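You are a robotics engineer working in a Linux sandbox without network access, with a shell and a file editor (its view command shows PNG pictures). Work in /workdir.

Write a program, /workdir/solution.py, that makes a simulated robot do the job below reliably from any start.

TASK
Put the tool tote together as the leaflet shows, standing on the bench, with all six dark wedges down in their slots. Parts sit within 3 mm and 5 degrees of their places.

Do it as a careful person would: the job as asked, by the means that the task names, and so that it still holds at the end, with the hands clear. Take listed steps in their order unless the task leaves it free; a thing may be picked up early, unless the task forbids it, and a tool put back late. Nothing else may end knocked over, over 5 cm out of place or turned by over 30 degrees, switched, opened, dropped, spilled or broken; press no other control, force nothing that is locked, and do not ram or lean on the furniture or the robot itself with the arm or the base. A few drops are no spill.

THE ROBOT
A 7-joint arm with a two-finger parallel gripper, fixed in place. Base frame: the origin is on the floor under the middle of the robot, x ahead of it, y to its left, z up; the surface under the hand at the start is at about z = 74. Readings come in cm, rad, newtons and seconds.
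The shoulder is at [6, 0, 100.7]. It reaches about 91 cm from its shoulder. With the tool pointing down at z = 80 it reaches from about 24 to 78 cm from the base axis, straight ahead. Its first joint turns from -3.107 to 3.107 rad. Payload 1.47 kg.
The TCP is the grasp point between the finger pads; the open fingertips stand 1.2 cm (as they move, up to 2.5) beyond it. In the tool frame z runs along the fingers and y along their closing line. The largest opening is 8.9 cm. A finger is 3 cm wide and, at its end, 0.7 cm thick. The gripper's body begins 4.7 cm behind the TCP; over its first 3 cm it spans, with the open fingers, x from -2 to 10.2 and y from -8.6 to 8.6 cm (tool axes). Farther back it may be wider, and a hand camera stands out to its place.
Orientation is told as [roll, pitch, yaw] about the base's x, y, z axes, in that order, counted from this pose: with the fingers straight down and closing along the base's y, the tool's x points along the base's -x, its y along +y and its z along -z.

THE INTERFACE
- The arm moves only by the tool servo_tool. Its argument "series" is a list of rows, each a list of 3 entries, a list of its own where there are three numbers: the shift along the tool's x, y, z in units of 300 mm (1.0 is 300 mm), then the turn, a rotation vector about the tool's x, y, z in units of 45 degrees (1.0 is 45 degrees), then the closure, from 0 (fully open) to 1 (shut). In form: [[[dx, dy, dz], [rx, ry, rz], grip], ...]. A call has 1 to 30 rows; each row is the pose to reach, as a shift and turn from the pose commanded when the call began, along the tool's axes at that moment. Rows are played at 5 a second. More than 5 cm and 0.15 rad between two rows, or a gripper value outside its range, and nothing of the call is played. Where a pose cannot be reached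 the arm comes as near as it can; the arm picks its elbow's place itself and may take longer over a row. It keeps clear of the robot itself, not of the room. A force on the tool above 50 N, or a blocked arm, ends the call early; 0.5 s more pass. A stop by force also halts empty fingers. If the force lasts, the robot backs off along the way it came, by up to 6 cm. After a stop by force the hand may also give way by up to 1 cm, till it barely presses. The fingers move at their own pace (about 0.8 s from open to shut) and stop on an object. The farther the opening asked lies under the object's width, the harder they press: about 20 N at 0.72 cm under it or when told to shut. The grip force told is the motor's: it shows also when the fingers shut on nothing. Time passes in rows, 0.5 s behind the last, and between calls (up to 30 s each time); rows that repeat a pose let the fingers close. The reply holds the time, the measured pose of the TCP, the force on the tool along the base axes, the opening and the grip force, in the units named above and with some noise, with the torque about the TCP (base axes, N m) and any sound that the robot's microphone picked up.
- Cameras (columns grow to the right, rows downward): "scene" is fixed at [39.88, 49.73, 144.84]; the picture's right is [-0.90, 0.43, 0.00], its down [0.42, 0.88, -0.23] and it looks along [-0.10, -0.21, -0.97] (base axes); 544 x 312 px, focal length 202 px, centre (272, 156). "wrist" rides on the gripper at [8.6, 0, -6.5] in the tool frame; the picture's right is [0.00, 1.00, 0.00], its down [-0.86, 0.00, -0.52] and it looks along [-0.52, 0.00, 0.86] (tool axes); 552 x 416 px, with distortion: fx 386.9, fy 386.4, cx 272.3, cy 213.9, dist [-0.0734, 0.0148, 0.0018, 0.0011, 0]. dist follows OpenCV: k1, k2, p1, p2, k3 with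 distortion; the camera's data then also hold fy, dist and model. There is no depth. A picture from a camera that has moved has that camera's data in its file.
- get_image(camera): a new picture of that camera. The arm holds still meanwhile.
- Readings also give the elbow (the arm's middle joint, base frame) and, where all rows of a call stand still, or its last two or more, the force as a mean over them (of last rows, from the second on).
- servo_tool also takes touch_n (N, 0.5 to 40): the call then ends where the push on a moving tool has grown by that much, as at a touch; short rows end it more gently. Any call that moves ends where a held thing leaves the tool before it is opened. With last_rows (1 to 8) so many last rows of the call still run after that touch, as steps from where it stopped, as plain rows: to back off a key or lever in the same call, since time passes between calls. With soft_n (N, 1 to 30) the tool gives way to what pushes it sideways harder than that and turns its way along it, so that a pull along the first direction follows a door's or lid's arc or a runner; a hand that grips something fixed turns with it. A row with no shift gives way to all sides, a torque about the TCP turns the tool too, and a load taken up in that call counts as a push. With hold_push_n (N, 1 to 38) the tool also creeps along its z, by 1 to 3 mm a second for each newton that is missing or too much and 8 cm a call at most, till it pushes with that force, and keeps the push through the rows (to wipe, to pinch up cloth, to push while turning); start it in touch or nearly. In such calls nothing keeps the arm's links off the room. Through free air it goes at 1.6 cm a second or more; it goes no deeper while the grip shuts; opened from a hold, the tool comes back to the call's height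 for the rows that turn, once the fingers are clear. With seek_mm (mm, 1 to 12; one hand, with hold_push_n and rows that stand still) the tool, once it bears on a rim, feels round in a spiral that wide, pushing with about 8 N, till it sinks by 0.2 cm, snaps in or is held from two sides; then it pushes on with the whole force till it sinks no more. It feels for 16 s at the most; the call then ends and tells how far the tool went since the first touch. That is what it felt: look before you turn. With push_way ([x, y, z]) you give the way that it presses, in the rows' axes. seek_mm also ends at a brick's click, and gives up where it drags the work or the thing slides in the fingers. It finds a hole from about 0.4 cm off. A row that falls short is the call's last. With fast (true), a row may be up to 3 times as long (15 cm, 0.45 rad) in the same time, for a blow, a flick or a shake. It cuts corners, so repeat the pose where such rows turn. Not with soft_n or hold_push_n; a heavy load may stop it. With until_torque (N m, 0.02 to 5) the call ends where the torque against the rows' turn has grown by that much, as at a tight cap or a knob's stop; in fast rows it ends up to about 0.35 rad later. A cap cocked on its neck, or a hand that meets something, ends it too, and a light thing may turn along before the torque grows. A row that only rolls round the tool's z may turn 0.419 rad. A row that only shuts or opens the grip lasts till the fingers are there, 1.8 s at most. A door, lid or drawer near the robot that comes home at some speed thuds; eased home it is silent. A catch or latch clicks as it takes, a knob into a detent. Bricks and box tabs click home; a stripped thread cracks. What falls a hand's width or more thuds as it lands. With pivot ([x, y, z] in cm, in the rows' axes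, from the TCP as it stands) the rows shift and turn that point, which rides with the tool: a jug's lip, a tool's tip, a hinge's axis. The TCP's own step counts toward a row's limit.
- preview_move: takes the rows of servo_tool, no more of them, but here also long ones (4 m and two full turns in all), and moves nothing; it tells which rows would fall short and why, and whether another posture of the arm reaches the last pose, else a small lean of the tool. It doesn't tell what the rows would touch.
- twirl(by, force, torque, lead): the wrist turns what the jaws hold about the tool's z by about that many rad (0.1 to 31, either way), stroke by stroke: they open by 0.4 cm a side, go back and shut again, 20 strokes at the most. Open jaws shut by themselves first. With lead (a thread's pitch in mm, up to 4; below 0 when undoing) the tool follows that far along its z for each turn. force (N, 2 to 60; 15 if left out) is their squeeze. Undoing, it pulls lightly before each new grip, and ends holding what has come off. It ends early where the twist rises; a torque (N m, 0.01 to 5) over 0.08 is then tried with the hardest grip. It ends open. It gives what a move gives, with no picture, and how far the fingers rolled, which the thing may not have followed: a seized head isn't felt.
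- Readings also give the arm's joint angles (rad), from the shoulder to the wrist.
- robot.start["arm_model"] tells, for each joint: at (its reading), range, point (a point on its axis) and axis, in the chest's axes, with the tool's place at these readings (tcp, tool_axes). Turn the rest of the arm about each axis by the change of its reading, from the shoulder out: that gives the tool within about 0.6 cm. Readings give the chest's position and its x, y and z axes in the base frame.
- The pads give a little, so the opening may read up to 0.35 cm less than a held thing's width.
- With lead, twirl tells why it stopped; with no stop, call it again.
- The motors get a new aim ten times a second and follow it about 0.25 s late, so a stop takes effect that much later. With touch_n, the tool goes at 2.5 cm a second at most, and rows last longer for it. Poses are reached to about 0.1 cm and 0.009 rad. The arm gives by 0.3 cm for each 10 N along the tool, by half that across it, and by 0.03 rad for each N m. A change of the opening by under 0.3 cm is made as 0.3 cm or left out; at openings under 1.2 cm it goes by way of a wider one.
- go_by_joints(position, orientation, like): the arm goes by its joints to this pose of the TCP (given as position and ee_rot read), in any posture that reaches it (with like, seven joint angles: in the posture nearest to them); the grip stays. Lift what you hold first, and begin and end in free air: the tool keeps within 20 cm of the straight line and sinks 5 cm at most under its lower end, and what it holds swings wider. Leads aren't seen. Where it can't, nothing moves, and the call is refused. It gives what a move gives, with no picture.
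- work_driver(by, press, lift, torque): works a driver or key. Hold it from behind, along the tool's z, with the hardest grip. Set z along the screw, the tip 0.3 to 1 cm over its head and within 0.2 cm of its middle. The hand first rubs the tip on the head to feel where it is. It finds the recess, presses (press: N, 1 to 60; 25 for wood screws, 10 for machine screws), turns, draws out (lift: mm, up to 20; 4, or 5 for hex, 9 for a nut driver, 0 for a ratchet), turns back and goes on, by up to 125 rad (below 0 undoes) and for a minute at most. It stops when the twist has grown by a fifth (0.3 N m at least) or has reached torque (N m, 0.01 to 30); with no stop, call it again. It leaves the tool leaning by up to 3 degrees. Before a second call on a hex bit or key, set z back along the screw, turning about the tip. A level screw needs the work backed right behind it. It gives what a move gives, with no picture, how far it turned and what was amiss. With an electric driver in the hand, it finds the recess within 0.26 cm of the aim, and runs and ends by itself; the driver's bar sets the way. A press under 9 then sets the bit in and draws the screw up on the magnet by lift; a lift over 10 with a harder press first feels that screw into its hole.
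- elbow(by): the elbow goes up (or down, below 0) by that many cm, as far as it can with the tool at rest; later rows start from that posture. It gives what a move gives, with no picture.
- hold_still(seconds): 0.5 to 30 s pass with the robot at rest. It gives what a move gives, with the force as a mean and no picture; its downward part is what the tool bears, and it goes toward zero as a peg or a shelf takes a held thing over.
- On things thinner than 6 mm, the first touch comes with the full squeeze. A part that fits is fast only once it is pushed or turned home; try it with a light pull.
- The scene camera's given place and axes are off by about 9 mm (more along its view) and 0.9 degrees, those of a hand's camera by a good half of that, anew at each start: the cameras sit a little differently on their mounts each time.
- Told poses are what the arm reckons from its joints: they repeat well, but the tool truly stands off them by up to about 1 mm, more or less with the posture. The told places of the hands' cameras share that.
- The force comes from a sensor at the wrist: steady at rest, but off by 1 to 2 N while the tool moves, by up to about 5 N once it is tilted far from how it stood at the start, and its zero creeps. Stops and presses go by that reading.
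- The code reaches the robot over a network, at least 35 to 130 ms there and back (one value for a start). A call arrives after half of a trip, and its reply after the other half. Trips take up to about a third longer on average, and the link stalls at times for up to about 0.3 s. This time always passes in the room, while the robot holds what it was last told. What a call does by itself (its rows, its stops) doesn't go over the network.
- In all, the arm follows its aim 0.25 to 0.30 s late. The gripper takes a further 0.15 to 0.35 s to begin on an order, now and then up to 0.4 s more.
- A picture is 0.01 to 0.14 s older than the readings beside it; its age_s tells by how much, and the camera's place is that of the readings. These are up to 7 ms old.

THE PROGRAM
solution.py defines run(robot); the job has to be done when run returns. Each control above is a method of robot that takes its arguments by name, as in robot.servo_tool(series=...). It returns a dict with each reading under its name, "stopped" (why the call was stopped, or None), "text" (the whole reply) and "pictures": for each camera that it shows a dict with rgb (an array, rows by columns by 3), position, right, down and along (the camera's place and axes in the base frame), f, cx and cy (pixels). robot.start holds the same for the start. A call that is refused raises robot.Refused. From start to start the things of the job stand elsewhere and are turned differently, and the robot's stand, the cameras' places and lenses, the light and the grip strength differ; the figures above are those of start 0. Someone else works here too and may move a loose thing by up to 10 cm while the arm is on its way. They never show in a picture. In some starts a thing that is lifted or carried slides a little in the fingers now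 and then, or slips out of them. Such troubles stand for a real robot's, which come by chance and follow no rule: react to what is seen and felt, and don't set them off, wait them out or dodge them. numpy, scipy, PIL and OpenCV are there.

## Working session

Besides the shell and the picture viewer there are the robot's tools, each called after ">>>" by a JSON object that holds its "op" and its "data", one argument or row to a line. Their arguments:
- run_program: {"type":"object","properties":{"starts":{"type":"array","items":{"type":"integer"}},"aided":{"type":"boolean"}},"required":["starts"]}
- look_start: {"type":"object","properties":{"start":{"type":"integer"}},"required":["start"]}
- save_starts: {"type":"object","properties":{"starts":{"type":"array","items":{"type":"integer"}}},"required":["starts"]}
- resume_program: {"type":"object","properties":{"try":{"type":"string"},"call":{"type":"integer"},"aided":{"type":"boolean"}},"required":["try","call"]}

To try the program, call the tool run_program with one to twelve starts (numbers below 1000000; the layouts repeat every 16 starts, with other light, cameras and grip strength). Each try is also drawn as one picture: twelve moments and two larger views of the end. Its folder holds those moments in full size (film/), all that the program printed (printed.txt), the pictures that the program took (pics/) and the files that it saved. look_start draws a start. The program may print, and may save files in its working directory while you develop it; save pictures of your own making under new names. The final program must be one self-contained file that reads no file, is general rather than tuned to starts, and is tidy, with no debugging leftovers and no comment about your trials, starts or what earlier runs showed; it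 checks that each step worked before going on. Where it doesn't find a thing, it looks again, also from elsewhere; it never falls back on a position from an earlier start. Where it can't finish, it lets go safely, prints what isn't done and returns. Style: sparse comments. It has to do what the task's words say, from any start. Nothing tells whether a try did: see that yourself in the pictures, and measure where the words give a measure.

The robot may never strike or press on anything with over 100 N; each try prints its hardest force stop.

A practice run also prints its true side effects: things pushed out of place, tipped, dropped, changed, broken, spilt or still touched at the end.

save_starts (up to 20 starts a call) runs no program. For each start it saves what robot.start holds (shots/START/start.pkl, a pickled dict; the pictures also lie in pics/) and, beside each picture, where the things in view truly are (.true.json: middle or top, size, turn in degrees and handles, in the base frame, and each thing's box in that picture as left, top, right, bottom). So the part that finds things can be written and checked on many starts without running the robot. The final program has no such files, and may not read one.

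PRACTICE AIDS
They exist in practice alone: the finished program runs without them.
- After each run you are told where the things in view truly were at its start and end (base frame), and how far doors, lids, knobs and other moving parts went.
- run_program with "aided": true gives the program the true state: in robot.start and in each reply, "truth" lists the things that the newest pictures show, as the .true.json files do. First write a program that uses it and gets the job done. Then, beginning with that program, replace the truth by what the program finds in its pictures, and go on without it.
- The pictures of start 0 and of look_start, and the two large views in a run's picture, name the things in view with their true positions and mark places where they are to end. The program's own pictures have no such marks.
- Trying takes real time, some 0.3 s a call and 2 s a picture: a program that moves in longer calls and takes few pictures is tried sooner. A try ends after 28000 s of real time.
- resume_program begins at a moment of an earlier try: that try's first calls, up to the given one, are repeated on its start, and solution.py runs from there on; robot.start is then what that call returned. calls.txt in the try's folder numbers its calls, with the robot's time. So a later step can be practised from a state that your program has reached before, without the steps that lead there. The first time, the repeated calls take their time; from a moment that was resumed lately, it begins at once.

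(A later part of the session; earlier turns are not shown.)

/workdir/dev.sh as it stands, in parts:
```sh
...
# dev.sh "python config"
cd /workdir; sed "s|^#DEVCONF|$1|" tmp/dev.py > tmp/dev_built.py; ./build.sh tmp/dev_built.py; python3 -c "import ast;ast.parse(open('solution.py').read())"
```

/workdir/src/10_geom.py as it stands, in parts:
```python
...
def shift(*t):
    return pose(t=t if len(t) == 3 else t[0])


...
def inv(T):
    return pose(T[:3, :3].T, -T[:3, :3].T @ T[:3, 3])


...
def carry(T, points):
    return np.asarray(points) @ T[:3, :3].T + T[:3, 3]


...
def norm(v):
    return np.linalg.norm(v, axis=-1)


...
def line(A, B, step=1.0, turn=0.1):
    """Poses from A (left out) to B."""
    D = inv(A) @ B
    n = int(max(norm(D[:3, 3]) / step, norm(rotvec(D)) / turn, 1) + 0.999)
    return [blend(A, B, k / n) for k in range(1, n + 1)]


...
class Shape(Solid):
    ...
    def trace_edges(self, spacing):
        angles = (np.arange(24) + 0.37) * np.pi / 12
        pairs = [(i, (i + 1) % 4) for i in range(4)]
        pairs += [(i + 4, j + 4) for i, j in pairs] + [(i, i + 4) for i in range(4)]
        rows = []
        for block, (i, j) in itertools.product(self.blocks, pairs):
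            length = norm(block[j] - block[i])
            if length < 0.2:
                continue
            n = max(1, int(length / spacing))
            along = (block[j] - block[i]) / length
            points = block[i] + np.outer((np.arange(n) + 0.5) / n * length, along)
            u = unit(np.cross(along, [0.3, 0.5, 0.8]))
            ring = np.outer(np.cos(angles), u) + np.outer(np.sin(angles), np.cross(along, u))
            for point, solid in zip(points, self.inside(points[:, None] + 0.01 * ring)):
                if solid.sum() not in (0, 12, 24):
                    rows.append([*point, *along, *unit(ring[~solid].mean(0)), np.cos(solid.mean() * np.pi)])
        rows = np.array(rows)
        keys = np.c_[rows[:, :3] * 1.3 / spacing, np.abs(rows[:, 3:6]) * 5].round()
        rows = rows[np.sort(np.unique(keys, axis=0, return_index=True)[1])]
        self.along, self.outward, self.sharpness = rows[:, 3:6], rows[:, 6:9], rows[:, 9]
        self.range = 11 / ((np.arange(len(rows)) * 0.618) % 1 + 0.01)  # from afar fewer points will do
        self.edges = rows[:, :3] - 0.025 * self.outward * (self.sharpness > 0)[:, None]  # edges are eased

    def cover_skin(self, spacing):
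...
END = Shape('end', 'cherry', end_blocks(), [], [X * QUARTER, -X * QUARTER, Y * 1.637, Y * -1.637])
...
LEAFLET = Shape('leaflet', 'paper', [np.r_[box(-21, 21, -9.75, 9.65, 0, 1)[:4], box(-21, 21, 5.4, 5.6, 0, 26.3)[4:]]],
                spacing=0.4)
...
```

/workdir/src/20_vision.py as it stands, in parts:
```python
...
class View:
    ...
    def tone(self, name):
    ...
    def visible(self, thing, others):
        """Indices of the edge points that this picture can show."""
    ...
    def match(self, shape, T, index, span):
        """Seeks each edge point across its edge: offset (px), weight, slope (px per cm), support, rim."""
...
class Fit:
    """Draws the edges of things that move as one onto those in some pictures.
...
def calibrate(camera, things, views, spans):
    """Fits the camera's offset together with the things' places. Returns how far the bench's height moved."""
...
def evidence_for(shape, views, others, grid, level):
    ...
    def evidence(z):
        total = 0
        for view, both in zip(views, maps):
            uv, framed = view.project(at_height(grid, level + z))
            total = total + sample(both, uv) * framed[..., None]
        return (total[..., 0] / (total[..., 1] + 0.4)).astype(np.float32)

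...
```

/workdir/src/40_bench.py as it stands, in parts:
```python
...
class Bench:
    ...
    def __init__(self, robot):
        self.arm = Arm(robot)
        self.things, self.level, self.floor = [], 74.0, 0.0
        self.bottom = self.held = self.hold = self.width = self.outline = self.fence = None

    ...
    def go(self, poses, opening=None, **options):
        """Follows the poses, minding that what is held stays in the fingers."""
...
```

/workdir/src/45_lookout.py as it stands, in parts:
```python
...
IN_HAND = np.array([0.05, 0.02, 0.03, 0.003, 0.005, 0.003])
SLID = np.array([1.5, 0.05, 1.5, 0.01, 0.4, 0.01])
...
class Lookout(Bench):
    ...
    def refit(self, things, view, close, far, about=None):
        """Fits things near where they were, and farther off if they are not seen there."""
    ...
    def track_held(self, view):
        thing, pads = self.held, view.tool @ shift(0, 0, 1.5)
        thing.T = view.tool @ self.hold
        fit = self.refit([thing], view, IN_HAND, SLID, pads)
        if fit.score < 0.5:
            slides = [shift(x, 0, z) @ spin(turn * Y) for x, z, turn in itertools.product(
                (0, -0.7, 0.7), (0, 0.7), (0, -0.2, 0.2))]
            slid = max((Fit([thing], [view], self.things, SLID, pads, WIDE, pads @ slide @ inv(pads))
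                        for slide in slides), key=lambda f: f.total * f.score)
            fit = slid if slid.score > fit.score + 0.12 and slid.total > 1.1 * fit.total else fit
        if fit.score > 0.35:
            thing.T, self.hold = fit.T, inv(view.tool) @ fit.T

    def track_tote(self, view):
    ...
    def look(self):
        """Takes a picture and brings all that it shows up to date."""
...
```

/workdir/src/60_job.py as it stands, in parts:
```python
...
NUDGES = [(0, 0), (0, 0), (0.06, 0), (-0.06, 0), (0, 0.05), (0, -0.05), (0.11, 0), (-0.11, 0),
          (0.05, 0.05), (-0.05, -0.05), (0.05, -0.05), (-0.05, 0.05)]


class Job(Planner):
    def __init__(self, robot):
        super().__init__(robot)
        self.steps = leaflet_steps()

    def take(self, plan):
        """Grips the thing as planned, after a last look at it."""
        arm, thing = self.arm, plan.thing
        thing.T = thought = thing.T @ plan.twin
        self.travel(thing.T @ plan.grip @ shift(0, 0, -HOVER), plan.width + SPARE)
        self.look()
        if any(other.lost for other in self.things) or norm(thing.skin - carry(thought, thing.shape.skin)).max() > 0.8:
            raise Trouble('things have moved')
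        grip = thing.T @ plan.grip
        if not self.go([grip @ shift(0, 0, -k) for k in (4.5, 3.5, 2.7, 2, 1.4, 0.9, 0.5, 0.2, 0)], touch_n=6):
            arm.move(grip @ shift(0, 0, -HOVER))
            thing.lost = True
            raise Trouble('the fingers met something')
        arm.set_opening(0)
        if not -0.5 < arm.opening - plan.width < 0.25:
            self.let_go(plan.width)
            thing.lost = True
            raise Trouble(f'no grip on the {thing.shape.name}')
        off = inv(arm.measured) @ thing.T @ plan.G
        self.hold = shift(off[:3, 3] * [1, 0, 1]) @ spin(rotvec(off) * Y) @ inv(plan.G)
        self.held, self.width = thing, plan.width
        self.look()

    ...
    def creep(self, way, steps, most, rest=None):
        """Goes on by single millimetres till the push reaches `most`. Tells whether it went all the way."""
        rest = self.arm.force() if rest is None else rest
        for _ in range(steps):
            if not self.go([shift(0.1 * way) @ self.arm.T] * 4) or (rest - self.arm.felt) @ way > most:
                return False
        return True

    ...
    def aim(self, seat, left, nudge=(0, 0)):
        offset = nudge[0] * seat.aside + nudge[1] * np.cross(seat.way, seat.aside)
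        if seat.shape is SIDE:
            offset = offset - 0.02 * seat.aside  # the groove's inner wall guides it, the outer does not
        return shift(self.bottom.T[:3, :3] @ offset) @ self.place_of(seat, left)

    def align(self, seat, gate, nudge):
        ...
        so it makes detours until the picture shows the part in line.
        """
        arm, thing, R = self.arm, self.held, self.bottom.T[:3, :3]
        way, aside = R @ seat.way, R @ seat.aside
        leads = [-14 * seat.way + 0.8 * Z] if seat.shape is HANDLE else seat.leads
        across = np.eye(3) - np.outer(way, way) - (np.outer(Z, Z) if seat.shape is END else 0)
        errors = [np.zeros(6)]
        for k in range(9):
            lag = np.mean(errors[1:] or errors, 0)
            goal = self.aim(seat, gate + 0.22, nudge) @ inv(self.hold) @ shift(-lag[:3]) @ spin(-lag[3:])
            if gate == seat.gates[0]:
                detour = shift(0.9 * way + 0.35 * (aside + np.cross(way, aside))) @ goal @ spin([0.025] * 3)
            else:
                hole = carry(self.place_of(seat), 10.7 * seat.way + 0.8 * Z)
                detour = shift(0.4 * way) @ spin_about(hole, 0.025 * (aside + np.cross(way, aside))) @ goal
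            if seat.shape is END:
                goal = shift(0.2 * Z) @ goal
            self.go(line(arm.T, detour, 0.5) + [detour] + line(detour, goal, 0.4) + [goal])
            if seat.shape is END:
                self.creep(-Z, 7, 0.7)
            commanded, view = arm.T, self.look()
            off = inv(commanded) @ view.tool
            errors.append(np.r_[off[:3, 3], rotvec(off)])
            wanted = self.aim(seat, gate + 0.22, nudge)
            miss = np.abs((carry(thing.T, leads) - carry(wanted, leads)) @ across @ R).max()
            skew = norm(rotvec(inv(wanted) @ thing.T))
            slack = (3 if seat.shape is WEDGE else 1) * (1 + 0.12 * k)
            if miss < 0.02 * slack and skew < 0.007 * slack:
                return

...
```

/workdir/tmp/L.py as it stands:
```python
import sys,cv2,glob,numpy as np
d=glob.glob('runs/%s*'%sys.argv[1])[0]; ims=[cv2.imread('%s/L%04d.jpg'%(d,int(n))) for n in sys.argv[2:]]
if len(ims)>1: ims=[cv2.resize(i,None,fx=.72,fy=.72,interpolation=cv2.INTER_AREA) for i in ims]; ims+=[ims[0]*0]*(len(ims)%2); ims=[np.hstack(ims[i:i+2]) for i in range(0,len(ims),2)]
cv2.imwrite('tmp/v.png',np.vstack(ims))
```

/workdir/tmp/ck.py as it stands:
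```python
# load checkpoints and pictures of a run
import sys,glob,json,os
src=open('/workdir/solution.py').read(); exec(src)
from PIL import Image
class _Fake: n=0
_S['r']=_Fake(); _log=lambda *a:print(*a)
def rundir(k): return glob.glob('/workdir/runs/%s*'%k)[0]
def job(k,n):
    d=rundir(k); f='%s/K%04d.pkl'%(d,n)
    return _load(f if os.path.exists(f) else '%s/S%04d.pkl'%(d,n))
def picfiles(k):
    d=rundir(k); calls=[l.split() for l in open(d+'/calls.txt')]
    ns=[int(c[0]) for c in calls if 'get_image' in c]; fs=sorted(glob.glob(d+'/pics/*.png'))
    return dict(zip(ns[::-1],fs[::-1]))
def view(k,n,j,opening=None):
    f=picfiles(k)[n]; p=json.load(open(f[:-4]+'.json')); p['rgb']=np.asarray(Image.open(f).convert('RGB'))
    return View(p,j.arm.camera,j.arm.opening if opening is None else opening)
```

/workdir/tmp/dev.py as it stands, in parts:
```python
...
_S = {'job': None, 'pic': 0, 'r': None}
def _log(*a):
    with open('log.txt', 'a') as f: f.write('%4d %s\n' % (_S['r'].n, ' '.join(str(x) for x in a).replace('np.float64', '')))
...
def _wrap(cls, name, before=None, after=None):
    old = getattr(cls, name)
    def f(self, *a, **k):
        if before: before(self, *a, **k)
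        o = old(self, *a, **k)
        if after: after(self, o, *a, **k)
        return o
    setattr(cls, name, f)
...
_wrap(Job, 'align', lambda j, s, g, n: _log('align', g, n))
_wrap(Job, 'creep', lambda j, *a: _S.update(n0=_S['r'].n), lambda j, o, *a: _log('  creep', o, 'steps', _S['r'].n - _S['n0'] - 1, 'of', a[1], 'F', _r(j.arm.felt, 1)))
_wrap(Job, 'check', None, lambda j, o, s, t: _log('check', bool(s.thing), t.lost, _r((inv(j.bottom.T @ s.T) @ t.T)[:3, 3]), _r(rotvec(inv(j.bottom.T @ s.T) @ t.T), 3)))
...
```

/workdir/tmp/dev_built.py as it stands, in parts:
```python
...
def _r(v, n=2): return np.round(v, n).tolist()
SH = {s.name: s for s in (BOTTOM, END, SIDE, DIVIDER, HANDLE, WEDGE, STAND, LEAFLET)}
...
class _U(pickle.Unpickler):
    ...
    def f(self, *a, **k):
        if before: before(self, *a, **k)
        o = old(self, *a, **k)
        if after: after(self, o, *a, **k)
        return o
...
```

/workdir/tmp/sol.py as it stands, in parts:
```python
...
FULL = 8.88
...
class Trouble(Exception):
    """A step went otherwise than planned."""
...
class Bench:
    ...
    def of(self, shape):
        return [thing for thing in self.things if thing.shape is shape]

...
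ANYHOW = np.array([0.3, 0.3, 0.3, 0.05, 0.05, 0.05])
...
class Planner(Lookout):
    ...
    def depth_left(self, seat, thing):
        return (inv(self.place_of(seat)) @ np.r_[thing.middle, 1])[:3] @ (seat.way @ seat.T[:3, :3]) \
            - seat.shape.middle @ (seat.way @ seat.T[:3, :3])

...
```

View /workdir/tmp/v.png

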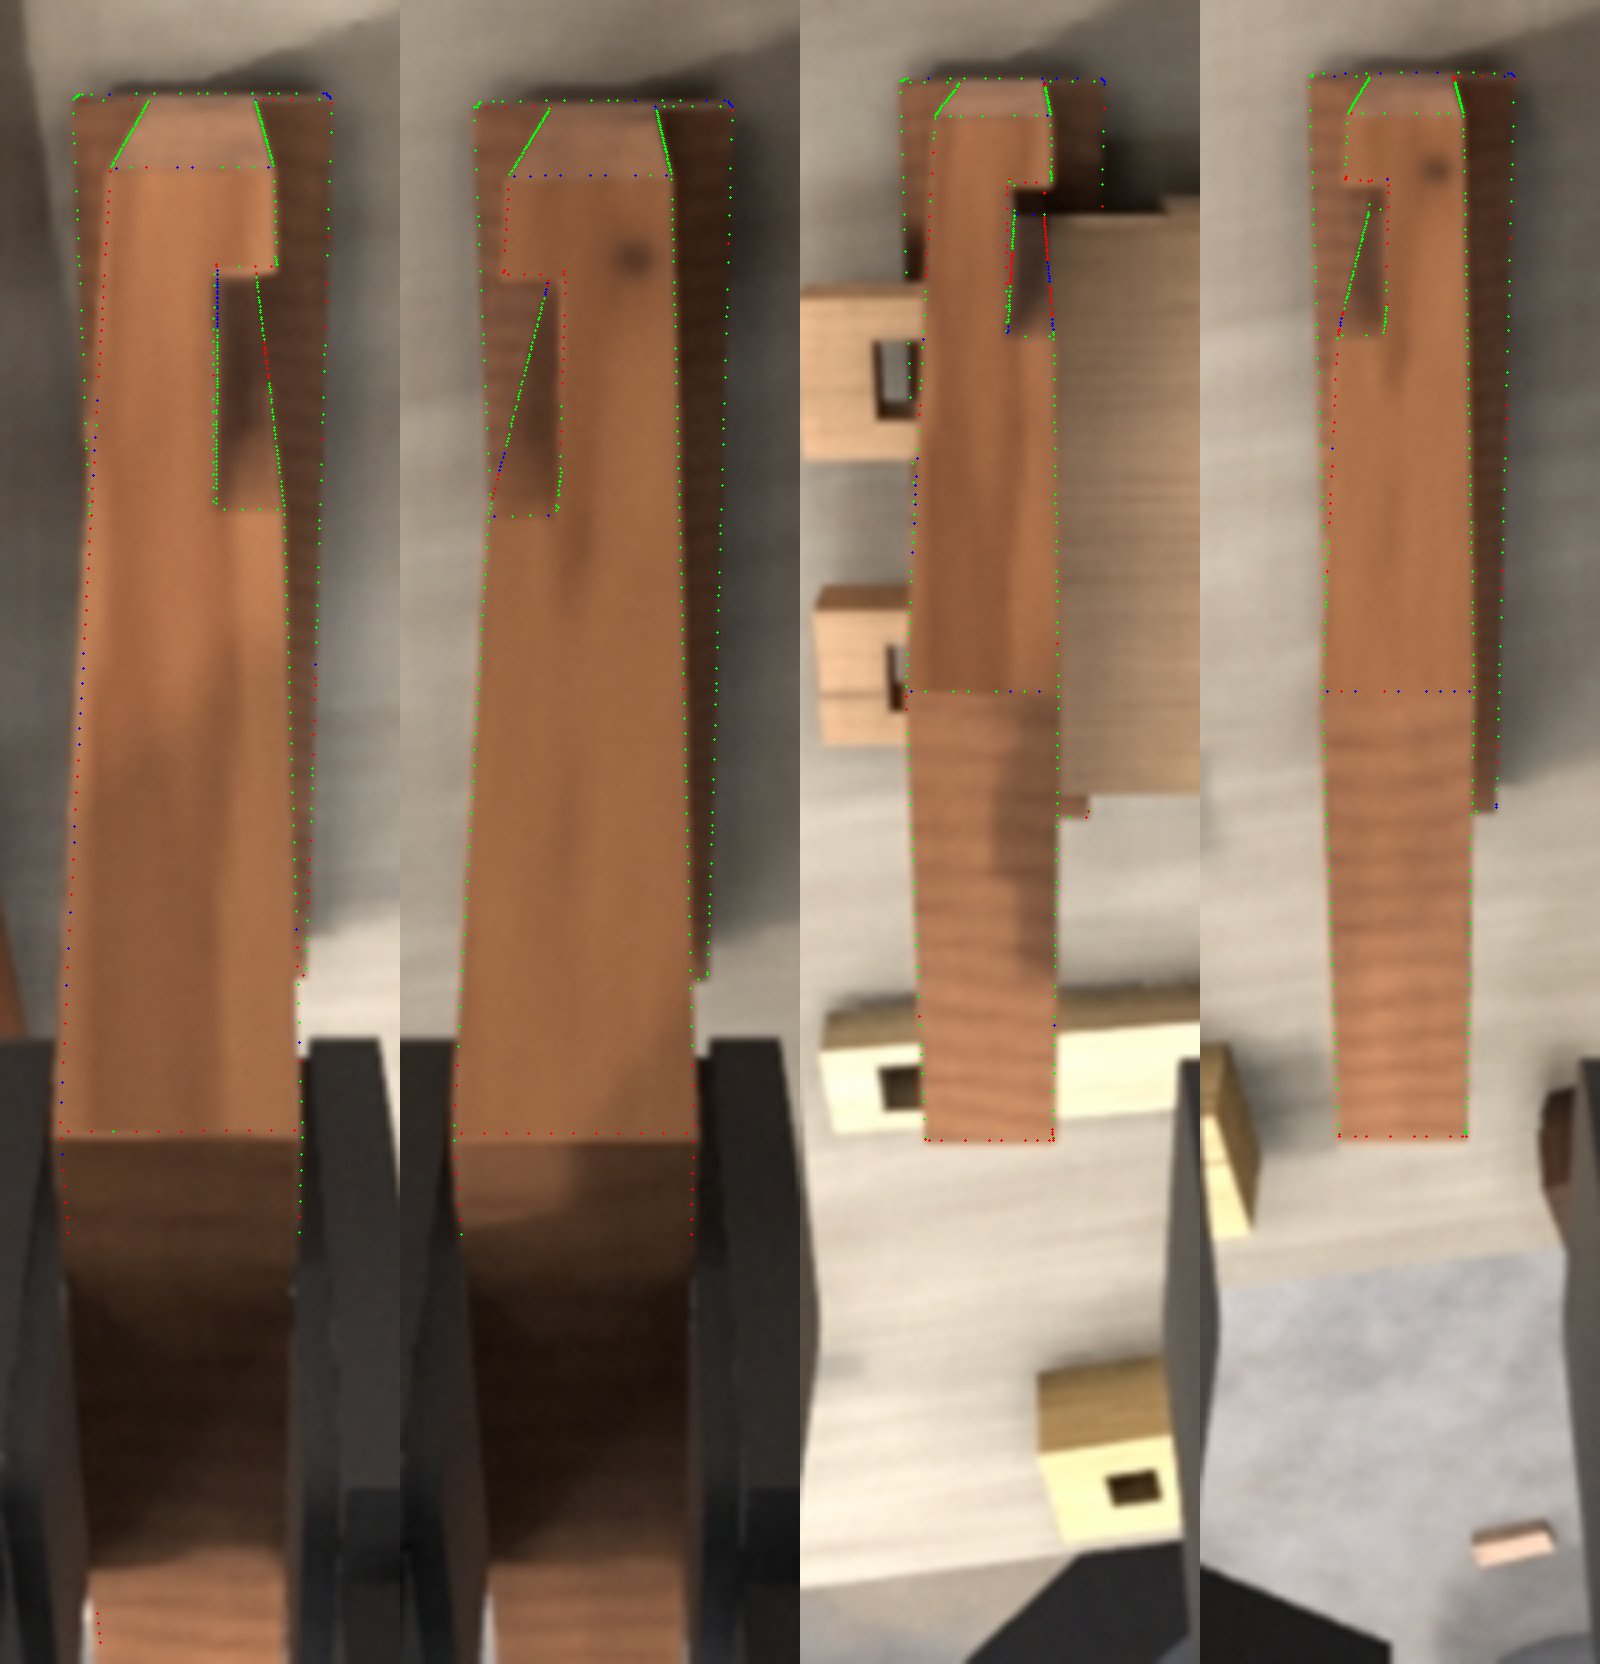

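```bash
cd /workdir; cat > tmp/t19.py <<'E'
exec(open('tmp/ck.py').read())
import copy
run,last,close=sys.argv[1],int(sys.argv[2]),eval(sys.argv[3])
pf=picfiles(run); j0=job(run,last)
raw={s:s.edges+0.025*s.outward*(s.sharpness>0)[:,None] for s in SH.values()}
views=[view(run,n,j0,FULL) for n in sorted(pf) if n<=last and 'wrist' in pf[n]]+[view(run,n,j0,job(run,n).arm.opening) for n in close]
for v in views: v.tone('beech'); v.im0=v.image
parts=[t for t in j0.things if t.shape is not LEAFLET]; T0=[t.T for t in parts]; off0=j0.arm.camera.offset
for gam in (1,1.5,2.2):
  for v in views: v.image=(255*(v.im0/255)**gam).astype(np.float32)
  for ease in (0,0.012,0.025):
    for s in raw: s.edges=raw[s]-ease*s.outward*(s.sharpness>0)[:,None]
    for t,T in zip(parts,T0): t.T=T
    j0.arm.camera.offset=off0
    rise=calibrate(j0.arm.camera,parts,views,(3,2,2))
    rows=[]
    for v in views:
        for t in parts:
            i=v.visible(t,j0.things)
            if len(i)>10:
                o,w,sl,sup,rim=v.match(t.shape,t.T,i,2); rows.append(np.c_[o,w,norm(sl),sup,rim])
    R=np.concatenate(rows); m=(R[:,1]>.3)&(R[:,4]>0)
    out=[]
    for lo,hi in ((0,10),(10,14),(14,20),(20,60)):
        k=m&(R[:,2]>lo)&(R[:,2]<hi); out.append('%+.2f(%.2f)'%(R[k,0].mean(),R[k,0].std()))
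    v=views[-1]; e=min(j0.of(END),key=lambda t:norm(t.middle-v.tool[:3,3])); f=Fit([e],[v],j0.things,ANYHOW*3,shift(e.middle),(3,2,2,2))
    print(gam,ease,'rise %.3f'%rise,_r(j0.arm.camera.offset[:3,3]),'sup',round(R[:,3].sum()),out,'end dz %.2f %.2f'%((f.T-e.T)[2,3],f.score),flush=True)
E
python3 tmp/t19.py 017 52 "[54,57]" > tmp/a.txt & python3 tmp/t19.py 016 29 "[32]" > tmp/b.txt; wait; cat tmp/a.txt tmp/b.txt
```

```text
1 0 rise -0.024 [0.28, 0.31, 0.22] sup 18029 ['-0.02(0.25)', '-0.02(0.24)', '-0.03(0.22)', '-0.01(0.24)'] end dz 0.09 0.84
1 0.012 rise -0.013 [0.28, 0.31, 0.23] sup 18071 ['+0.01(0.26)', '+0.04(0.23)', '+0.07(0.23)', '+0.09(0.24)'] end dz 0.13 0.84
1 0.025 rise -0.001 [0.29, 0.3, 0.23] sup 17841 ['+0.04(0.26)', '+0.09(0.24)', '+0.15(0.22)', '+0.18(0.25)'] end dz 0.16 0.82
1.5 0 rise -0.022 [0.28, 0.31, 0.22] sup 18215 ['-0.03(0.25)', '-0.03(0.24)', '-0.06(0.21)', '-0.03(0.25)'] end dz 0.08 0.85
1.5 0.012 rise -0.012 [0.28, 0.31, 0.23] sup 18275 ['+0.01(0.25)', '+0.03(0.24)', '+0.05(0.23)', '+0.08(0.25)'] end dz 0.12 0.84
1.5 0.025 rise 0.000 [0.29, 0.3, 0.23] sup 18061 ['+0.04(0.26)', '+0.09(0.24)', '+0.16(0.23)', '+0.17(0.26)'] end dz 0.15 0.82
2.2 0 rise -0.022 [0.28, 0.31, 0.22] sup 18114 ['-0.05(0.24)', '-0.05(0.23)', '-0.09(0.22)', '-0.04(0.25)'] end dz 0.07 0.83
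2.2 0.012 rise -0.012 [0.29, 0.31, 0.23] sup 18188 ['-0.00(0.25)', '+0.02(0.23)', '+0.01(0.23)', '+0.05(0.26)'] end dz 0.11 0.82
2.2 0.025 rise -0.001 [0.29, 0.3, 0.23] sup 17987 ['+0.04(0.25)', '+0.08(0.23)', '+0.14(0.23)', '+0.15(0.26)'] end dz 0.14 0.80
1 0 rise -0.017 [0.4, -0.01, -0.31] sup 12503 ['-0.08(0.24)', '-0.08(0.24)', '+0.01(0.23)', '-0.13(0.22)'] end dz -0.04 0.85
1 0.012 rise -0.009 [0.4, -0.02, -0.3] sup 12590 ['-0.05(0.24)', '-0.03(0.25)', '+0.09(0.21)', '-0.04(0.20)'] end dz 0.03 0.85
1 0.025 rise 0.003 [0.4, -0.03, -0.3] sup 12603 ['-0.01(0.25)', '+0.02(0.25)', '+0.15(0.17)', '+0.01(0.22)'] end dz 0.07 0.85
1.5 0 rise -0.013 [0.4, -0.01, -0.31] sup 12604 ['-0.10(0.23)', '-0.10(0.24)', '-0.02(0.23)', '-0.13(0.19)'] end dz -0.01 0.87
1.5 0.012 rise -0.004 [0.4, -0.02, -0.31] sup 12691 ['-0.06(0.24)', '-0.04(0.24)', '+0.07(0.21)', '-0.02(0.17)'] end dz 0.06 0.86
1.5 0.025 rise 0.007 [0.4, -0.03, -0.3] sup 12697 ['-0.01(0.24)', '+0.03(0.25)', '+0.15(0.19)', '-0.01(0.23)'] end dz 0.09 0.87
2.2 0 rise -0.007 [0.4, -0.01, -0.31] sup 12432 ['-0.12(0.21)', '-0.12(0.22)', '-0.07(0.21)', '-0.11(0.16)'] end dz 0.02 0.85
2.2 0.012 rise 0.002 [0.4, -0.02, -0.31] sup 12525 ['-0.07(0.22)', '-0.06(0.23)', '+0.02(0.22)', '-0.02(0.18)'] end dz 0.06 0.84
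2.2 0.025 rise 0.011 [0.4, -0.03, -0.3] sup 12523 ['-0.01(0.22)', '+0.02(0.24)', '+0.10(0.20)', '+0.00(0.19)'] end dz 0.10 0.86
```

```bash
cd /workdir; python3 - <<'E'
def sub(f,a,b):
    s=open(f).read(); assert a in s,(f,a); open(f,'w').write(s.replace(a,b,1))
sub('src/10_geom.py',"""        self.along, self.outward, self.sharpness = rows[:, 3:6], rows[:, 6:9], rows[:, 9]
""","""        self.edges, self.along, self.outward, self.sharpness = rows[:, :3], rows[:, 3:6], rows[:, 6:9], rows[:, 9]
""")
sub('src/10_geom.py',"""        self.edges = rows[:, :3] - 0.025 * self.outward * (self.sharpness > 0)[:, None]  # edges are eased
""","")
sub('src/20_vision.py',"        total = 0\n        for view, both","        total = np.zeros((*grid.shape[:2], 2))\n        for view, both")
sub('src/60_job.py',"""            lag = np.mean(errors[1:] or errors, 0)
            goal = self.aim(seat, gate + 0.22, nudge)""","""            lag = np.clip(np.mean(errors[1:] or errors, 0), -LAG, LAG)
            goal = self.aim(seat, gate + 0.28, nudge)""")
sub('src/60_job.py',"""            self.go(line(arm.T, detour, 0.5) + [detour] + line(detour, goal, 0.4) + [goal])
            if seat.shape is END:
                self.creep(-Z, 7, 0.7)
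            commanded, view = arm.T, self.look()
""","""            back = shift(0.4 * way) @ arm.T
            self.go([back] + line(back, detour, 0.5) + [detour] + line(detour, goal, 0.4) + [goal])
            if seat.shape is END:
                self.creep(-Z, 7, 1.5)
            commanded, view = arm.T, self.look()
            if self.bottom.lost:
                raise Trouble('the tote has moved')
""")
sub('src/60_job.py',"""            wanted = self.aim(seat, gate + 0.22, nudge)
            miss = np.abs((carry(thing.T, leads) - carry(wanted, leads)) @ across @ R).max()
""","""            wanted = self.aim(seat, self.depth_left(seat, thing), nudge)
            miss = carry(thing.T, leads) - carry(wanted, leads)
            if seat.shape is END:  # it stands on the bench, whatever height the picture suggests
                rays = carry(wanted, leads) - view.T[:3, 3]
                miss -= rays * miss[:, 2:] / rays[:, 2:]
            miss = np.abs(miss @ across @ R).max()
""")
sub('src/60_job.py',"class Job(Planner):","LAG = np.repeat([0.1, 0.009], 3)\n\n\nclass Job(Planner):")
sub('src/60_job.py',"(0.05, 0.05), (-0.05, -0.05), (0.05, -0.05), (-0.05, 0.05)]\n\n\n","(0.05, 0.05), (-0.05, -0.05), (0.05, -0.05), (-0.05, 0.05)]\n")
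sub('src/45_lookout.py',"""        thing.T = view.tool @ self.hold
        fit = self.refit([thing], view, IN_HAND, SLID, pads)
""","""        thing.T = view.tool @ self.first_hold
        fit = self.refit([thing], view, IN_HAND, SLID, pads)
""")
sub('src/45_lookout.py',"""            thing.T, self.hold = fit.T, inv(view.tool) @ fit.T
""","""            self.hold = inv(view.tool) @ fit.T
            if norm(carry(fit.T, thing.shape.hull) - carry(thing.T, thing.shape.hull)).max() > 0.25:
                self.first_hold = self.hold
        thing.T = view.tool @ self.hold
""")
sub('src/60_job.py',"self.hold = shift(off[:3, 3] * [1, 0, 1])","self.hold = self.first_hold = shift(off[:3, 3] * [1, 0, 1])")
sub('src/40_bench.py',"self.held = self.hold = self.width","self.held = self.hold = self.first_hold = self.width")
sub('tmp/dev.py',"_wrap(Job, 'creep', lambda j, *a: _S.update(n0=_S['r'].n), lambda j, o, *a: _log('  creep', o, 'steps', _S['r'].n - _S['n0'] - 1, 'of', a[1], 'F', _r(j.arm.felt, 1)))",
"_wrap(Job, 'creep', lambda j, *a: _S.update(n0=_S['r'].n, F=[]), lambda j, o, *a: _log('  creep', o, 'steps', _S['r'].n - _S['n0'] - 1, 'of', a[1], 'F', [_r(-f @ a[0], 1) for f, g in _S['F']], [_r(-g @ a[0], 1) for f, g in _S['F']]))\n_wrap(Arm, 'follow', None, lambda a, o, *x, **k: _S.setdefault('F', []).append((a.felt, np.array(a.reply['ft_force']))))")
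E
./dev.sh "STOP_AFTER=None"
```

```text
(no output)
```

>>> {"op": "run_program", "data": {
  "starts": [4]
}}

```text
start 4: the program ran to its end; ended at 436 s after 238 calls; force stops 0; side effects: tote bottom is still touched; tote key1 is still touched; picture: runs/018_start4/film.png
truly, at the start (base frame, cm): tote bottom middle [43.8, 39.4, 76.0], turned -65.0 degrees; tote end middle [30.3, 53.0, 82.2], turned -47.0 degrees; tote end middle [67.0, 20.7, 82.2], turned 131.0 degrees; grooved side middle [25.3, 57.3, 76.7], turned 58.0 degrees; grooved side middle [74.0, 17.6, 76.7], turned 43.0 degrees; tote divider middle [9.0, 47.8, 76.0], turned 63.0 degrees; tote divider middle [55.0, 10.8, 76.0], turned -137.0 degrees; handle bar middle [28.1, 29.2, 74.8], turned 141.0 degrees; tusk wedge middle [13.1, 32.5, 76.1], turned 177.0 degrees; tusk wedge middle [17.6, 44.2, 76.1], turned 76.0 degrees; tusk wedge middle [30.7, 34.4, 76.1], turned 61.0 degrees; tusk wedge middle [35.6, 29.7, 76.1], turned 93.0 degrees; tusk wedge middle [45.8, 19.4, 76.1], turned -152.0 degrees; tusk wedge middle [47.8, 0.9, 76.1], turned -156.0 degrees; key stand middle [29.1, 19.2, 75.4], turned -45.0 degrees
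truly, at the end (base frame, cm): tote bottom middle [43.8, 39.3, 76.1], turned -65.0 degrees; tote end middle [39.2, 49.0, 82.2], turned -65.0 degrees; tote end middle [48.3, 29.6, 82.4], turned 115.0 degrees; grooved side middle [25.3, 57.3, 76.7], turned 58.0 degrees; grooved side middle [74.0, 17.6, 76.7], turned 43.0 degrees; tote divider middle [9.0, 47.8, 76.0], turned 63.0 degrees; tote divider middle [55.0, 10.8, 76.0], turned -137.0 degrees; handle bar middle [28.1, 29.2, 74.8], turned 141.0 degrees; tusk wedge middle [36.3, 49.3, 78.3], turned -65.0 degrees; tusk wedge middle [17.6, 44.2, 76.1], turned 76.0 degrees; tusk wedge middle [30.7, 34.4, 76.1], turned 61.0 degrees; tusk wedge middle [35.6, 29.7, 76.1], turned 93.0 degrees; tusk wedge middle [46.5, 14.8, 76.1], turned -150.0 degrees; tusk wedge middle [47.8, 0.9, 76.1], turned -156.0 degrees; leaflet middle [61.1, 57.5, 87.3], turned -38.0 degrees; key stand middle [29.1, 19.2, 75.4], turned -45.0 degrees
Trouble: the wedge is stuck.
lution.py", line 1485, in do_next
    self.insert(seat, plan.goal)
    ~~~~~~~~~~~^^^^^^^^^^^^^^^^^
  File "solution.py", line 1570, in f
    o = old(self, *a, **k)
  File "solution.py", line 1425, in insert
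    self.advance(seat, 0.3)
    ~~~~~~~~~~~~^^^^^^^^^^^
  File "solution.py", line 1411, in advance
    raise Trouble(f'the {seat.shape.name} is stuck')
<run_path>.Trouble: the wedge is stuck

seated 2 cpu 61
```

```bash
cd /workdir; cut -c1-210 runs/018_start4/log.txt | head -130
```

```text
  45 survey 16 level 73.84 cam [0.2, 0.33, -0.68]
  45 == next end done 0 clock 135.1 cpu 34
  45 take end [30.3, 53.0, 82.1] G [0.0, 0.0, 16.65] tilt 0.0 w 1.4 goal 0.0
  48 look  tote 0.94/119 [43.78, 39.39, 73.85] 
  51 look held 0.90/300 d[0.02, -0.02, 0.13] r[-0.007, 0.005, 0.002] tote 0.89/128 [43.77, 39.39, 73.85] 
  51   opening 1.39
  53 look held 0.74/300 d[0.02, -0.02, 0.13] r[-0.008, 0.005, 0.002] left 5.88 miss [[0.3, -0.4, 7.1], [-0.1, -0.4, 7.0]] rot [-0.001, -0.002, 0.007] tote 0.89/111 [43.74, 39.36, 73.82] 
  53 align 4.0 (0, 0)
  59   creep False steps 4 of 7 F [-1.6, -1.6, -1.6, -0.7, 1.7] [-1.6, -1.6, -1.5, -0.4, 1.8]
  60 look held 0.82/274 d[0.02, -0.02, 0.13] r[-0.008, 0.004, 0.002] left 4.34 miss [[0.2, 0.5, 0.6], [-0.1, 0.5, 0.5]] rot [-0.002, -0.001, 0.005] tote 0.92/107 [43.72, 39.38, 73.83] 
  65   creep False steps 3 of 7 F [-1.5, -1.5, -0.9, 1.7] [-1.5, -1.5, -0.4, 1.9]
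  66 look held 0.83/274 d[0.02, -0.02, 0.13] r[-0.009, 0.004, 0.002] left 4.29 miss [[0.0, 0.5, 0.5], [-0.1, 0.5, 0.5]] rot [0.001, 0.0, 0.002] tote 0.91/107 [43.76, 39.35, 73.83] 
  71   creep False steps 3 of 7 F [-1.5, -1.5, -0.6, 1.6] [-1.4, -1.5, -0.3, 1.0]
  72 look held 0.80/275 d[0.02, -0.02, 0.13] r[-0.008, 0.004, 0.002] left 4.24 miss [[-0.1, -0.2, 0.4], [0.1, -0.2, 0.4]] rot [-0.001, 0.0, -0.005] tote 0.90/107 [43.74, 39.36, 73.83] 
  79   creep True steps 6 of 6 F [-0.3, 0.6, 1.0, 1.6, 1.6, 1.9, 1.9] [-0.6, 0.5, 1.5, 1.7, 1.6, 1.9, 1.8]
  80 look held 0.84/280 d[0.01, 0.0, 0.12] r[0.002, 0.005, 0.001] left 3.90 miss [[0.7, -0.2, 0.6], [0.9, -0.2, 0.5]] rot [-0.002, -0.016, -0.002] tote 0.91/107 [43.73, 39.37, 73.83] 
  81 align 4.0 (0, 0)
  86   creep False steps 3 of 7 F [-1.6, -1.6, -1.6, -0.1] [-1.7, -1.5, -1.5, 0.2]
  87 look held 0.85/274 d[0.01, -0.02, 0.11] r[-0.009, 0.006, 0.002] left 4.35 miss [[-0.1, 1.1, 0.7], [-0.2, 1.1, 0.8]] rot [0.001, 0.004, 0.002] tote 0.91/107 [43.75, 39.36, 73.83] 
  92   creep False steps 3 of 7 F [-1.6, -1.7, -1.1, 1.6] [-1.6, -1.7, -1.0, 2.0]
  93 look held 0.82/275 d[0.01, -0.02, 0.11] r[-0.009, 0.006, 0.002] left 4.24 miss [[-0.2, -0.4, 0.6], [-0.1, -0.4, 0.6]] rot [-0.0, 0.003, -0.0] tote 0.89/107 [43.72, 39.36, 73.83] 
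 100   creep True steps 6 of 6 F [-0.3, 0.5, 0.6, 0.8, 1.2, 1.6, 1.7] [-0.4, 0.7, 0.1, 1.0, 1.4, 1.6, 1.6]
 101 look held 0.85/279 d[-0.0, 0.0, 0.1] r[0.001, 0.01, 0.001] left 3.76 miss [[0.6, 0.2, 0.5], [0.7, 0.2, 0.4]] rot [-0.002, -0.013, -0.001] tote 0.90/107 [43.73, 39.39, 73.83] 
 103 look held 0.84/254 d[0.0, 0.02, 0.1] r[0.009, 0.01, -0.001] left 0.43 miss [[1.1, -0.3, 0.5], [1.1, -0.3, 0.4]] rot [-0.002, -0.022, 0.001] tote 0.92/111 [43.73, 39.34, 73.83] 
 105 look held 0.84/257 d[0.0, 0.02, 0.1] r[0.008, 0.01, -0.001] left 0.22 miss [[1.0, -0.6, 0.6], [0.9, -0.6, 0.5]] rot [-0.002, -0.019, 0.001] tote 0.91/116 [43.74, 39.33, 73.84] 
 112   creep True steps 6 of 6 F [1.3, 1.3, 1.2, 1.4, 1.5, 1.8, 1.7] [1.1, 1.2, 1.2, 0.9, 1.2, 1.8, 1.7]
 113 look held 0.83/257 d[0.0, 0.01, 0.09] r[0.006, 0.009, -0.001] left -0.08 miss [[0.9, -0.6, 0.5], [0.8, -0.6, 0.4]] rot [-0.002, -0.017, 0.001] tote 0.91/119 [43.82, 39.16, 73.82] 
 116 look  tote 0.87/120 [43.87, 39.13, 73.84] 
 116 check True False [-0.11, 0.04, -0.0] [0.0, -0.0, -0.003]
 116 == next end done 1 clock 245.4 cpu 40
 116 take wedge [45.8, 19.4, 75.9] G [0.0, 0.0, 4.35] tilt 0.0 w 1.2 goal [46.6, 14.6, 73.8]
 119 look  tote 0.89/110 [43.86, 39.17, 73.84] 
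 122 look held 0.38/11 d[-0.18, -0.0, -0.03] r[0.0, 0.001, -0.0] tote 0.80/79 [43.91, 39.17, 73.84] 
 122   opening 1.2
 124 look held 0.51/11 d[-0.19, -0.0, -0.03] r[0.0, 0.002, -0.0] tote 0.00/0 [43.91, 39.17, 73.84] 
 129   creep False steps 3 of 10 F [0.0, -0.0, 0.0, 2.5] [-0.1, 0.0, 0.0, 2.6]
 132 look  tote 0.00/0 [43.91, 39.17, 73.84] 
 132 == next end done 1 clock 274.4 cpu 43
 132 take end [67.1, 20.7, 82.1] G [0.0, 0.0, 16.65] tilt 0.0 w 1.4 goal 0.0
 134 look  tote 0.79/48 [43.91, 39.17, 73.84] 
 137 look held 0.89/363 d[-0.02, -0.02, -0.05] r[-0.008, 0.002, 0.0] tote 0.84/36 [43.91, 39.17, 73.84] 
 137   opening 1.39
 139 look held 0.92/365 d[-0.0, -0.02, -0.08] r[-0.007, 0.001, 0.0] left 5.72 miss [[0.2, -0.4, 5.5], [0.2, -0.4, 5.4]] rot [0.001, -0.005, 0.0] tote 0.89/110 [43.85, 39.17, 73.82] 
 139 align 4.0 (0, 0)
 144   creep False steps 3 of 7 F [-1.5, -1.5, -0.7, 1.9] [-1.5, -1.4, -0.5, 2.2]
 145 look held 0.92/352 d[-0.01, -0.02, -0.06] r[-0.007, 0.001, 0.0] left 4.22 miss [[-0.1, -0.5, 0.7], [0.1, -0.5, 0.8]] rot [-0.002, 0.0, 0.004] tote 0.91/94 [43.84, 39.16, 73.82] 
 148   creep False steps 1 of 7 F [-1.6, 0.6] [-1.5, 1.0]
 149 look held 0.91/351 d[-0.0, -0.01, -0.06] r[-0.0, -0.001, 0.0] left 4.19 miss [[0.7, 0.2, 1.1], [0.3, 0.2, 1.0]] rot [0.002, -0.011, -0.008] tote 0.92/99 [43.83, 39.14, 73.82] 
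 152   creep False steps 1 of 7 F [-1.7, -0.1] [-1.7, 0.3]
 153 look held 0.92/353 d[-0.0, 0.0, -0.06] r[0.004, -0.001, 0.001] left 4.24 miss [[0.2, 0.3, 0.7], [0.3, 0.3, 0.7]] rot [-0.001, -0.004, 0.001] tote 0.92/93 [43.85, 39.15, 73.81] 
 157   creep False steps 2 of 7 F [-1.4, -0.4, 2.0] [-1.3, -0.3, 1.2]
 158 look held 0.91/354 d[0.0, 0.0, -0.06] r[0.005, -0.002, 0.001] left 4.28 miss [[-0.1, 0.3, 0.5], [-0.0, 0.3, 0.6]] rot [-0.001, 0.002, 0.001] tote 0.91/94 [43.83, 39.14, 73.81] 
 161   creep False steps 1 of 7 F [-0.6, 2.1] [-0.6, 2.5]
 162 look held 0.91/356 d[-0.0, 0.01, -0.07] r[0.007, -0.001, 0.0] left 4.29 miss [[0.1, 0.7, 1.2], [0.1, 0.7, 1.0]] rot [0.004, -0.003, 0.001] tote 0.91/96 [43.83, 39.15, 73.81] 
 166   creep False steps 2 of 7 F [-1.4, -0.5, 2.2] [-1.4, -0.3, 2.4]
 167 look held 0.91/355 d[-0.0, 0.01, -0.06] r[0.006, -0.001, 0.001] left 4.25 miss [[0.1, 0.1, 0.6], [0.1, 0.1, 0.7]] rot [-0.002, -0.002, -0.001] tote 0.92/93 [43.81, 39.16, 73.82] 
 171   creep False steps 2 of 7 F [-1.6, -1.0, 1.7] [-1.5, -0.7, 2.1]
 172 look held 0.91/355 d[-0.01, 0.01, -0.07] r[0.006, -0.001, 0.0] left 4.27 miss [[-0.1, 0.1, 0.5], [0.0, 0.1, 0.5]] rot [-0.002, 0.0, 0.002] tote 0.92/94 [43.84, 39.17, 73.82] 
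 180   creep True steps 7 of 7 F [-0.2, 0.7, 0.9, 1.4, 1.1, 1.0, 1.0, 1.1] [-0.3, 0.7, 0.9, 1.5, 1.0, 0.8, 0.8, 1.0]
 181 look held 0.91/353 d[-0.02, -0.02, -0.06] r[-0.004, 0.001, 0.0] left 3.66 miss [[-0.7, 0.0, 0.4], [-0.6, 0.0, 0.5]] rot [-0.002, 0.013, 0.001] tote 0.92/93 [43.82, 39.15, 73.81] 
 183 look held 0.90/324 d[-0.02, -0.03, -0.08] r[-0.01, 0.002, 0.002] left 0.34 miss [[-1.0, -0.2, 0.5], [-0.9, -0.2, 0.7]] rot [-0.003, 0.02, 0.001] tote 0.86/109 [43.8, 39.2, 73.82] 
 190   creep True steps 6 of 6 F [1.2, 0.7, 1.3, 0.9, 0.7, 1.7, 2.4] [1.0, 0.6, 1.2, 0.7, 0.6, 2.1, 2.4]
 191 look held 0.90/329 d[-0.02, -0.02, -0.09] r[-0.006, 0.001, 0.001] left -0.07 miss [[-0.9, -0.1, 0.4], [-0.9, -0.1, 0.5]] rot [-0.002, 0.019, -0.001] tote 0.84/111 [43.79, 39.22, 73.82] 
 194 look  tote 0.85/124 [43.8, 39.22, 73.82] 
 194 check True False [-0.08, 0.0, 0.0] [-0.0, -0.0, 0.0]
 194 == next wedge done 2 clock 368.2 cpu 49
 194 take wedge [13.1, 32.5, 76.0] G [1.85, 0.0, 4.54] tilt 0.39 w 2.4 goal 0.0
 196 look  tote 0.00/0 [43.8, 39.22, 73.84] 
 199 look held 0.66/65 d[-0.11, -0.01, -0.0] r[0.001, -0.005, -0.0] tote 0.00/0 [43.8, 39.22, 73.84] 
 199   opening 2.4
 203 look held 0.76/65 d[-0.12, -0.01, -0.01] r[0.001, -0.004, -0.0] left 2.93 miss [[17.0, -0.2, 0.0]] rot [-0.005, 0.003, 0.003] tote 0.91/155 [43.88, 39.12, 73.87] 
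 203 align 2.2 (0, 0)
 205 look held 0.46/41 d[-0.13, -0.0, -0.02] r[0.001, -0.004, -0.0] left 2.37 miss [[-0.8, -0.9, 0.0]] rot [-0.004, 0.003, -0.001] tote 0.88/202 [43.85, 39.14, 73.89] 
 207 look held 0.43/42 d[-0.13, -0.0, -0.02] r[0.001, -0.004, -0.0] left 2.47 miss [[-0.8, 0.0, 0.0]] rot [0.003, 0.003, -0.001] tote 0.90/200 [43.83, 39.16, 73.89] 
 209 look held 0.32/42 d[-0.22, -0.01, -0.0] r[0.004, 0.02, -0.002] left 2.44 miss [[0.1, 0.9, 0.0]] rot [0.006, -0.02, 0.001] tote 0.90/195 [43.86, 39.17, 73.89] 
 211 look held 0.46/65 d[-0.12, -0.01, -0.02] r[0.001, -0.004, -0.0] left 2.49 miss [[0.4, -0.6, 0.0]] rot [0.0, 0.022, 0.002] tote 0.90/199 [43.85, 39.17, 73.88] 
 219   creep True steps 7 of 7 F [0.1, -0.0, 0.1, 0.2, 0.1, 0.0, 0.1, 0.1] [0.1, -0.1, 0.1, 0.2, 0.2, 0.0, -0.0, 0.1]
 220 look held 0.58/65 d[-0.13, 0.0, -0.02] r[0.0, -0.004, -0.0] left 1.80 miss [[0.3, -0.7, 0.0]] rot [-0.0, 0.022, 0.002] tote 0.91/190 [43.84, 39.19, 73.89] 
 222 look held 0.59/32 d[-0.13, -0.0, -0.02] r[0.0, -0.003, -0.0] left 0.46 miss [[-0.6, -0.2, 0.0]] rot [0.0, 0.022, 0.01] tote 0.88/142 [43.78, 39.2, 73.91] 
 224 look held 0.51/32 d[-0.13, 0.0, -0.02] r[0.0, -0.004, -0.0] left 0.46 miss [[-0.7, -0.2, 0.0]] rot [0.0, 0.022, 0.009] tote 0.91/142 [43.78, 39.22, 73.9] 
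 226 look held 0.69/34 d[0.15, 0.03, -0.31] r[0.002, 0.031, -0.003] left 0.55 miss [[4.5, -0.4, 0.0]] rot [0.003, -0.012, 0.01] tote 0.94/141 [43.77, 39.23, 73.89] 
 228 look held 0.68/32 d[0.15, 0.03, -0.31] r[0.003, 0.03, -0.003] left 0.51 miss [[4.4, -0.5, 0.0]] rot [0.003, -0.014, 0.012] tote 0.91/141 [43.74, 39.27, 73.87] 
 230 look held 0.77/32 d[0.15, 0.03, -0.31] r[0.003, 0.03, -0.003] left 0.50 miss [[4.4, -0.5, 0.0]] rot [0.004, -0.014, 0.013] tote 0.90/142 [43.74, 39.28, 73.86] 
 232 look held 0.73/32 d[0.15, 0.03, -0.31] r[0.003, 0.031, -0.003] left 0.50 miss [[4.3, -0.5, 0.0]] rot [0.004, -0.013, 0.013] tote 0.91/142 [43.73, 39.27, 73.86] 
 234 look held 0.74/32 d[0.15, 0.03, -0.31] r[0.003, 0.03, -0.003] left 0.50 miss [[4.4, -0.5, 0.0]] rot [0.005, -0.012, 0.013] tote 0.91/142 [43.73, 39.27, 73.85] 
 236 look held 0.71/32 d[0.15, 0.03, -0.31] r[0.003, 0.03, -0.003] left 0.50 miss [[4.3, -0.5, 0.0]] rot [0.005, -0.012, 0.014] tote 0.91/143 [43.73, 39.28, 73.85] 
 238 look held 0.69/32 d[0.15, 0.03, -0.31] r[0.003, 0.03, -0.003] left 0.50 miss [[4.4, -0.5, 0.0]] rot [0.004, -0.012, 0.013] tote 0.92/142 [43.71, 39.29, 73.84] 
 238 TROUBLE the wedge is stuck
 238 Traceback (most recent call last):
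  File "solution.py", line 1614, in run
    _wrap(Job, '__init__', None, lambda j, o, rb: _S.update(job=j)); _run(r)
                                                                     ~~~~^^^
  File "solution.py", line 1507, in run
    job.assemble()
    ~~~~~~~~~~~~^^
  File "solution.py", line 1496, in assemble
    self.do_next(seats)
    ~~~~~~~~~~~~^^^^^^^
  File "solution.py", line 1570, in f
    o = old(self, *a, **k)
  File "solution.py", line 1485, in do_next
    self.insert(seat, plan.goal)
    ~~~~~~~~~~~^^^^^^^^^^^^^^^^^
  File "solution.py", line 1570, in f
    o = old(self, *a, **k)
  File "solution.py", line 1425, in insert
    self.advance(seat, 0.3)
    ~~~~~~~~~~~~^^^^^^^^^^^
  File "solution.py", line 1411, in advance
    raise Trouble(f'the {seat.shape.name} is stuck')
<run_path>.Trouble: the wedge is stuck
```

```bash
cd /workdir; python3 tmp/L.py 018 199 209 222 122
```

```text
(no output)
```

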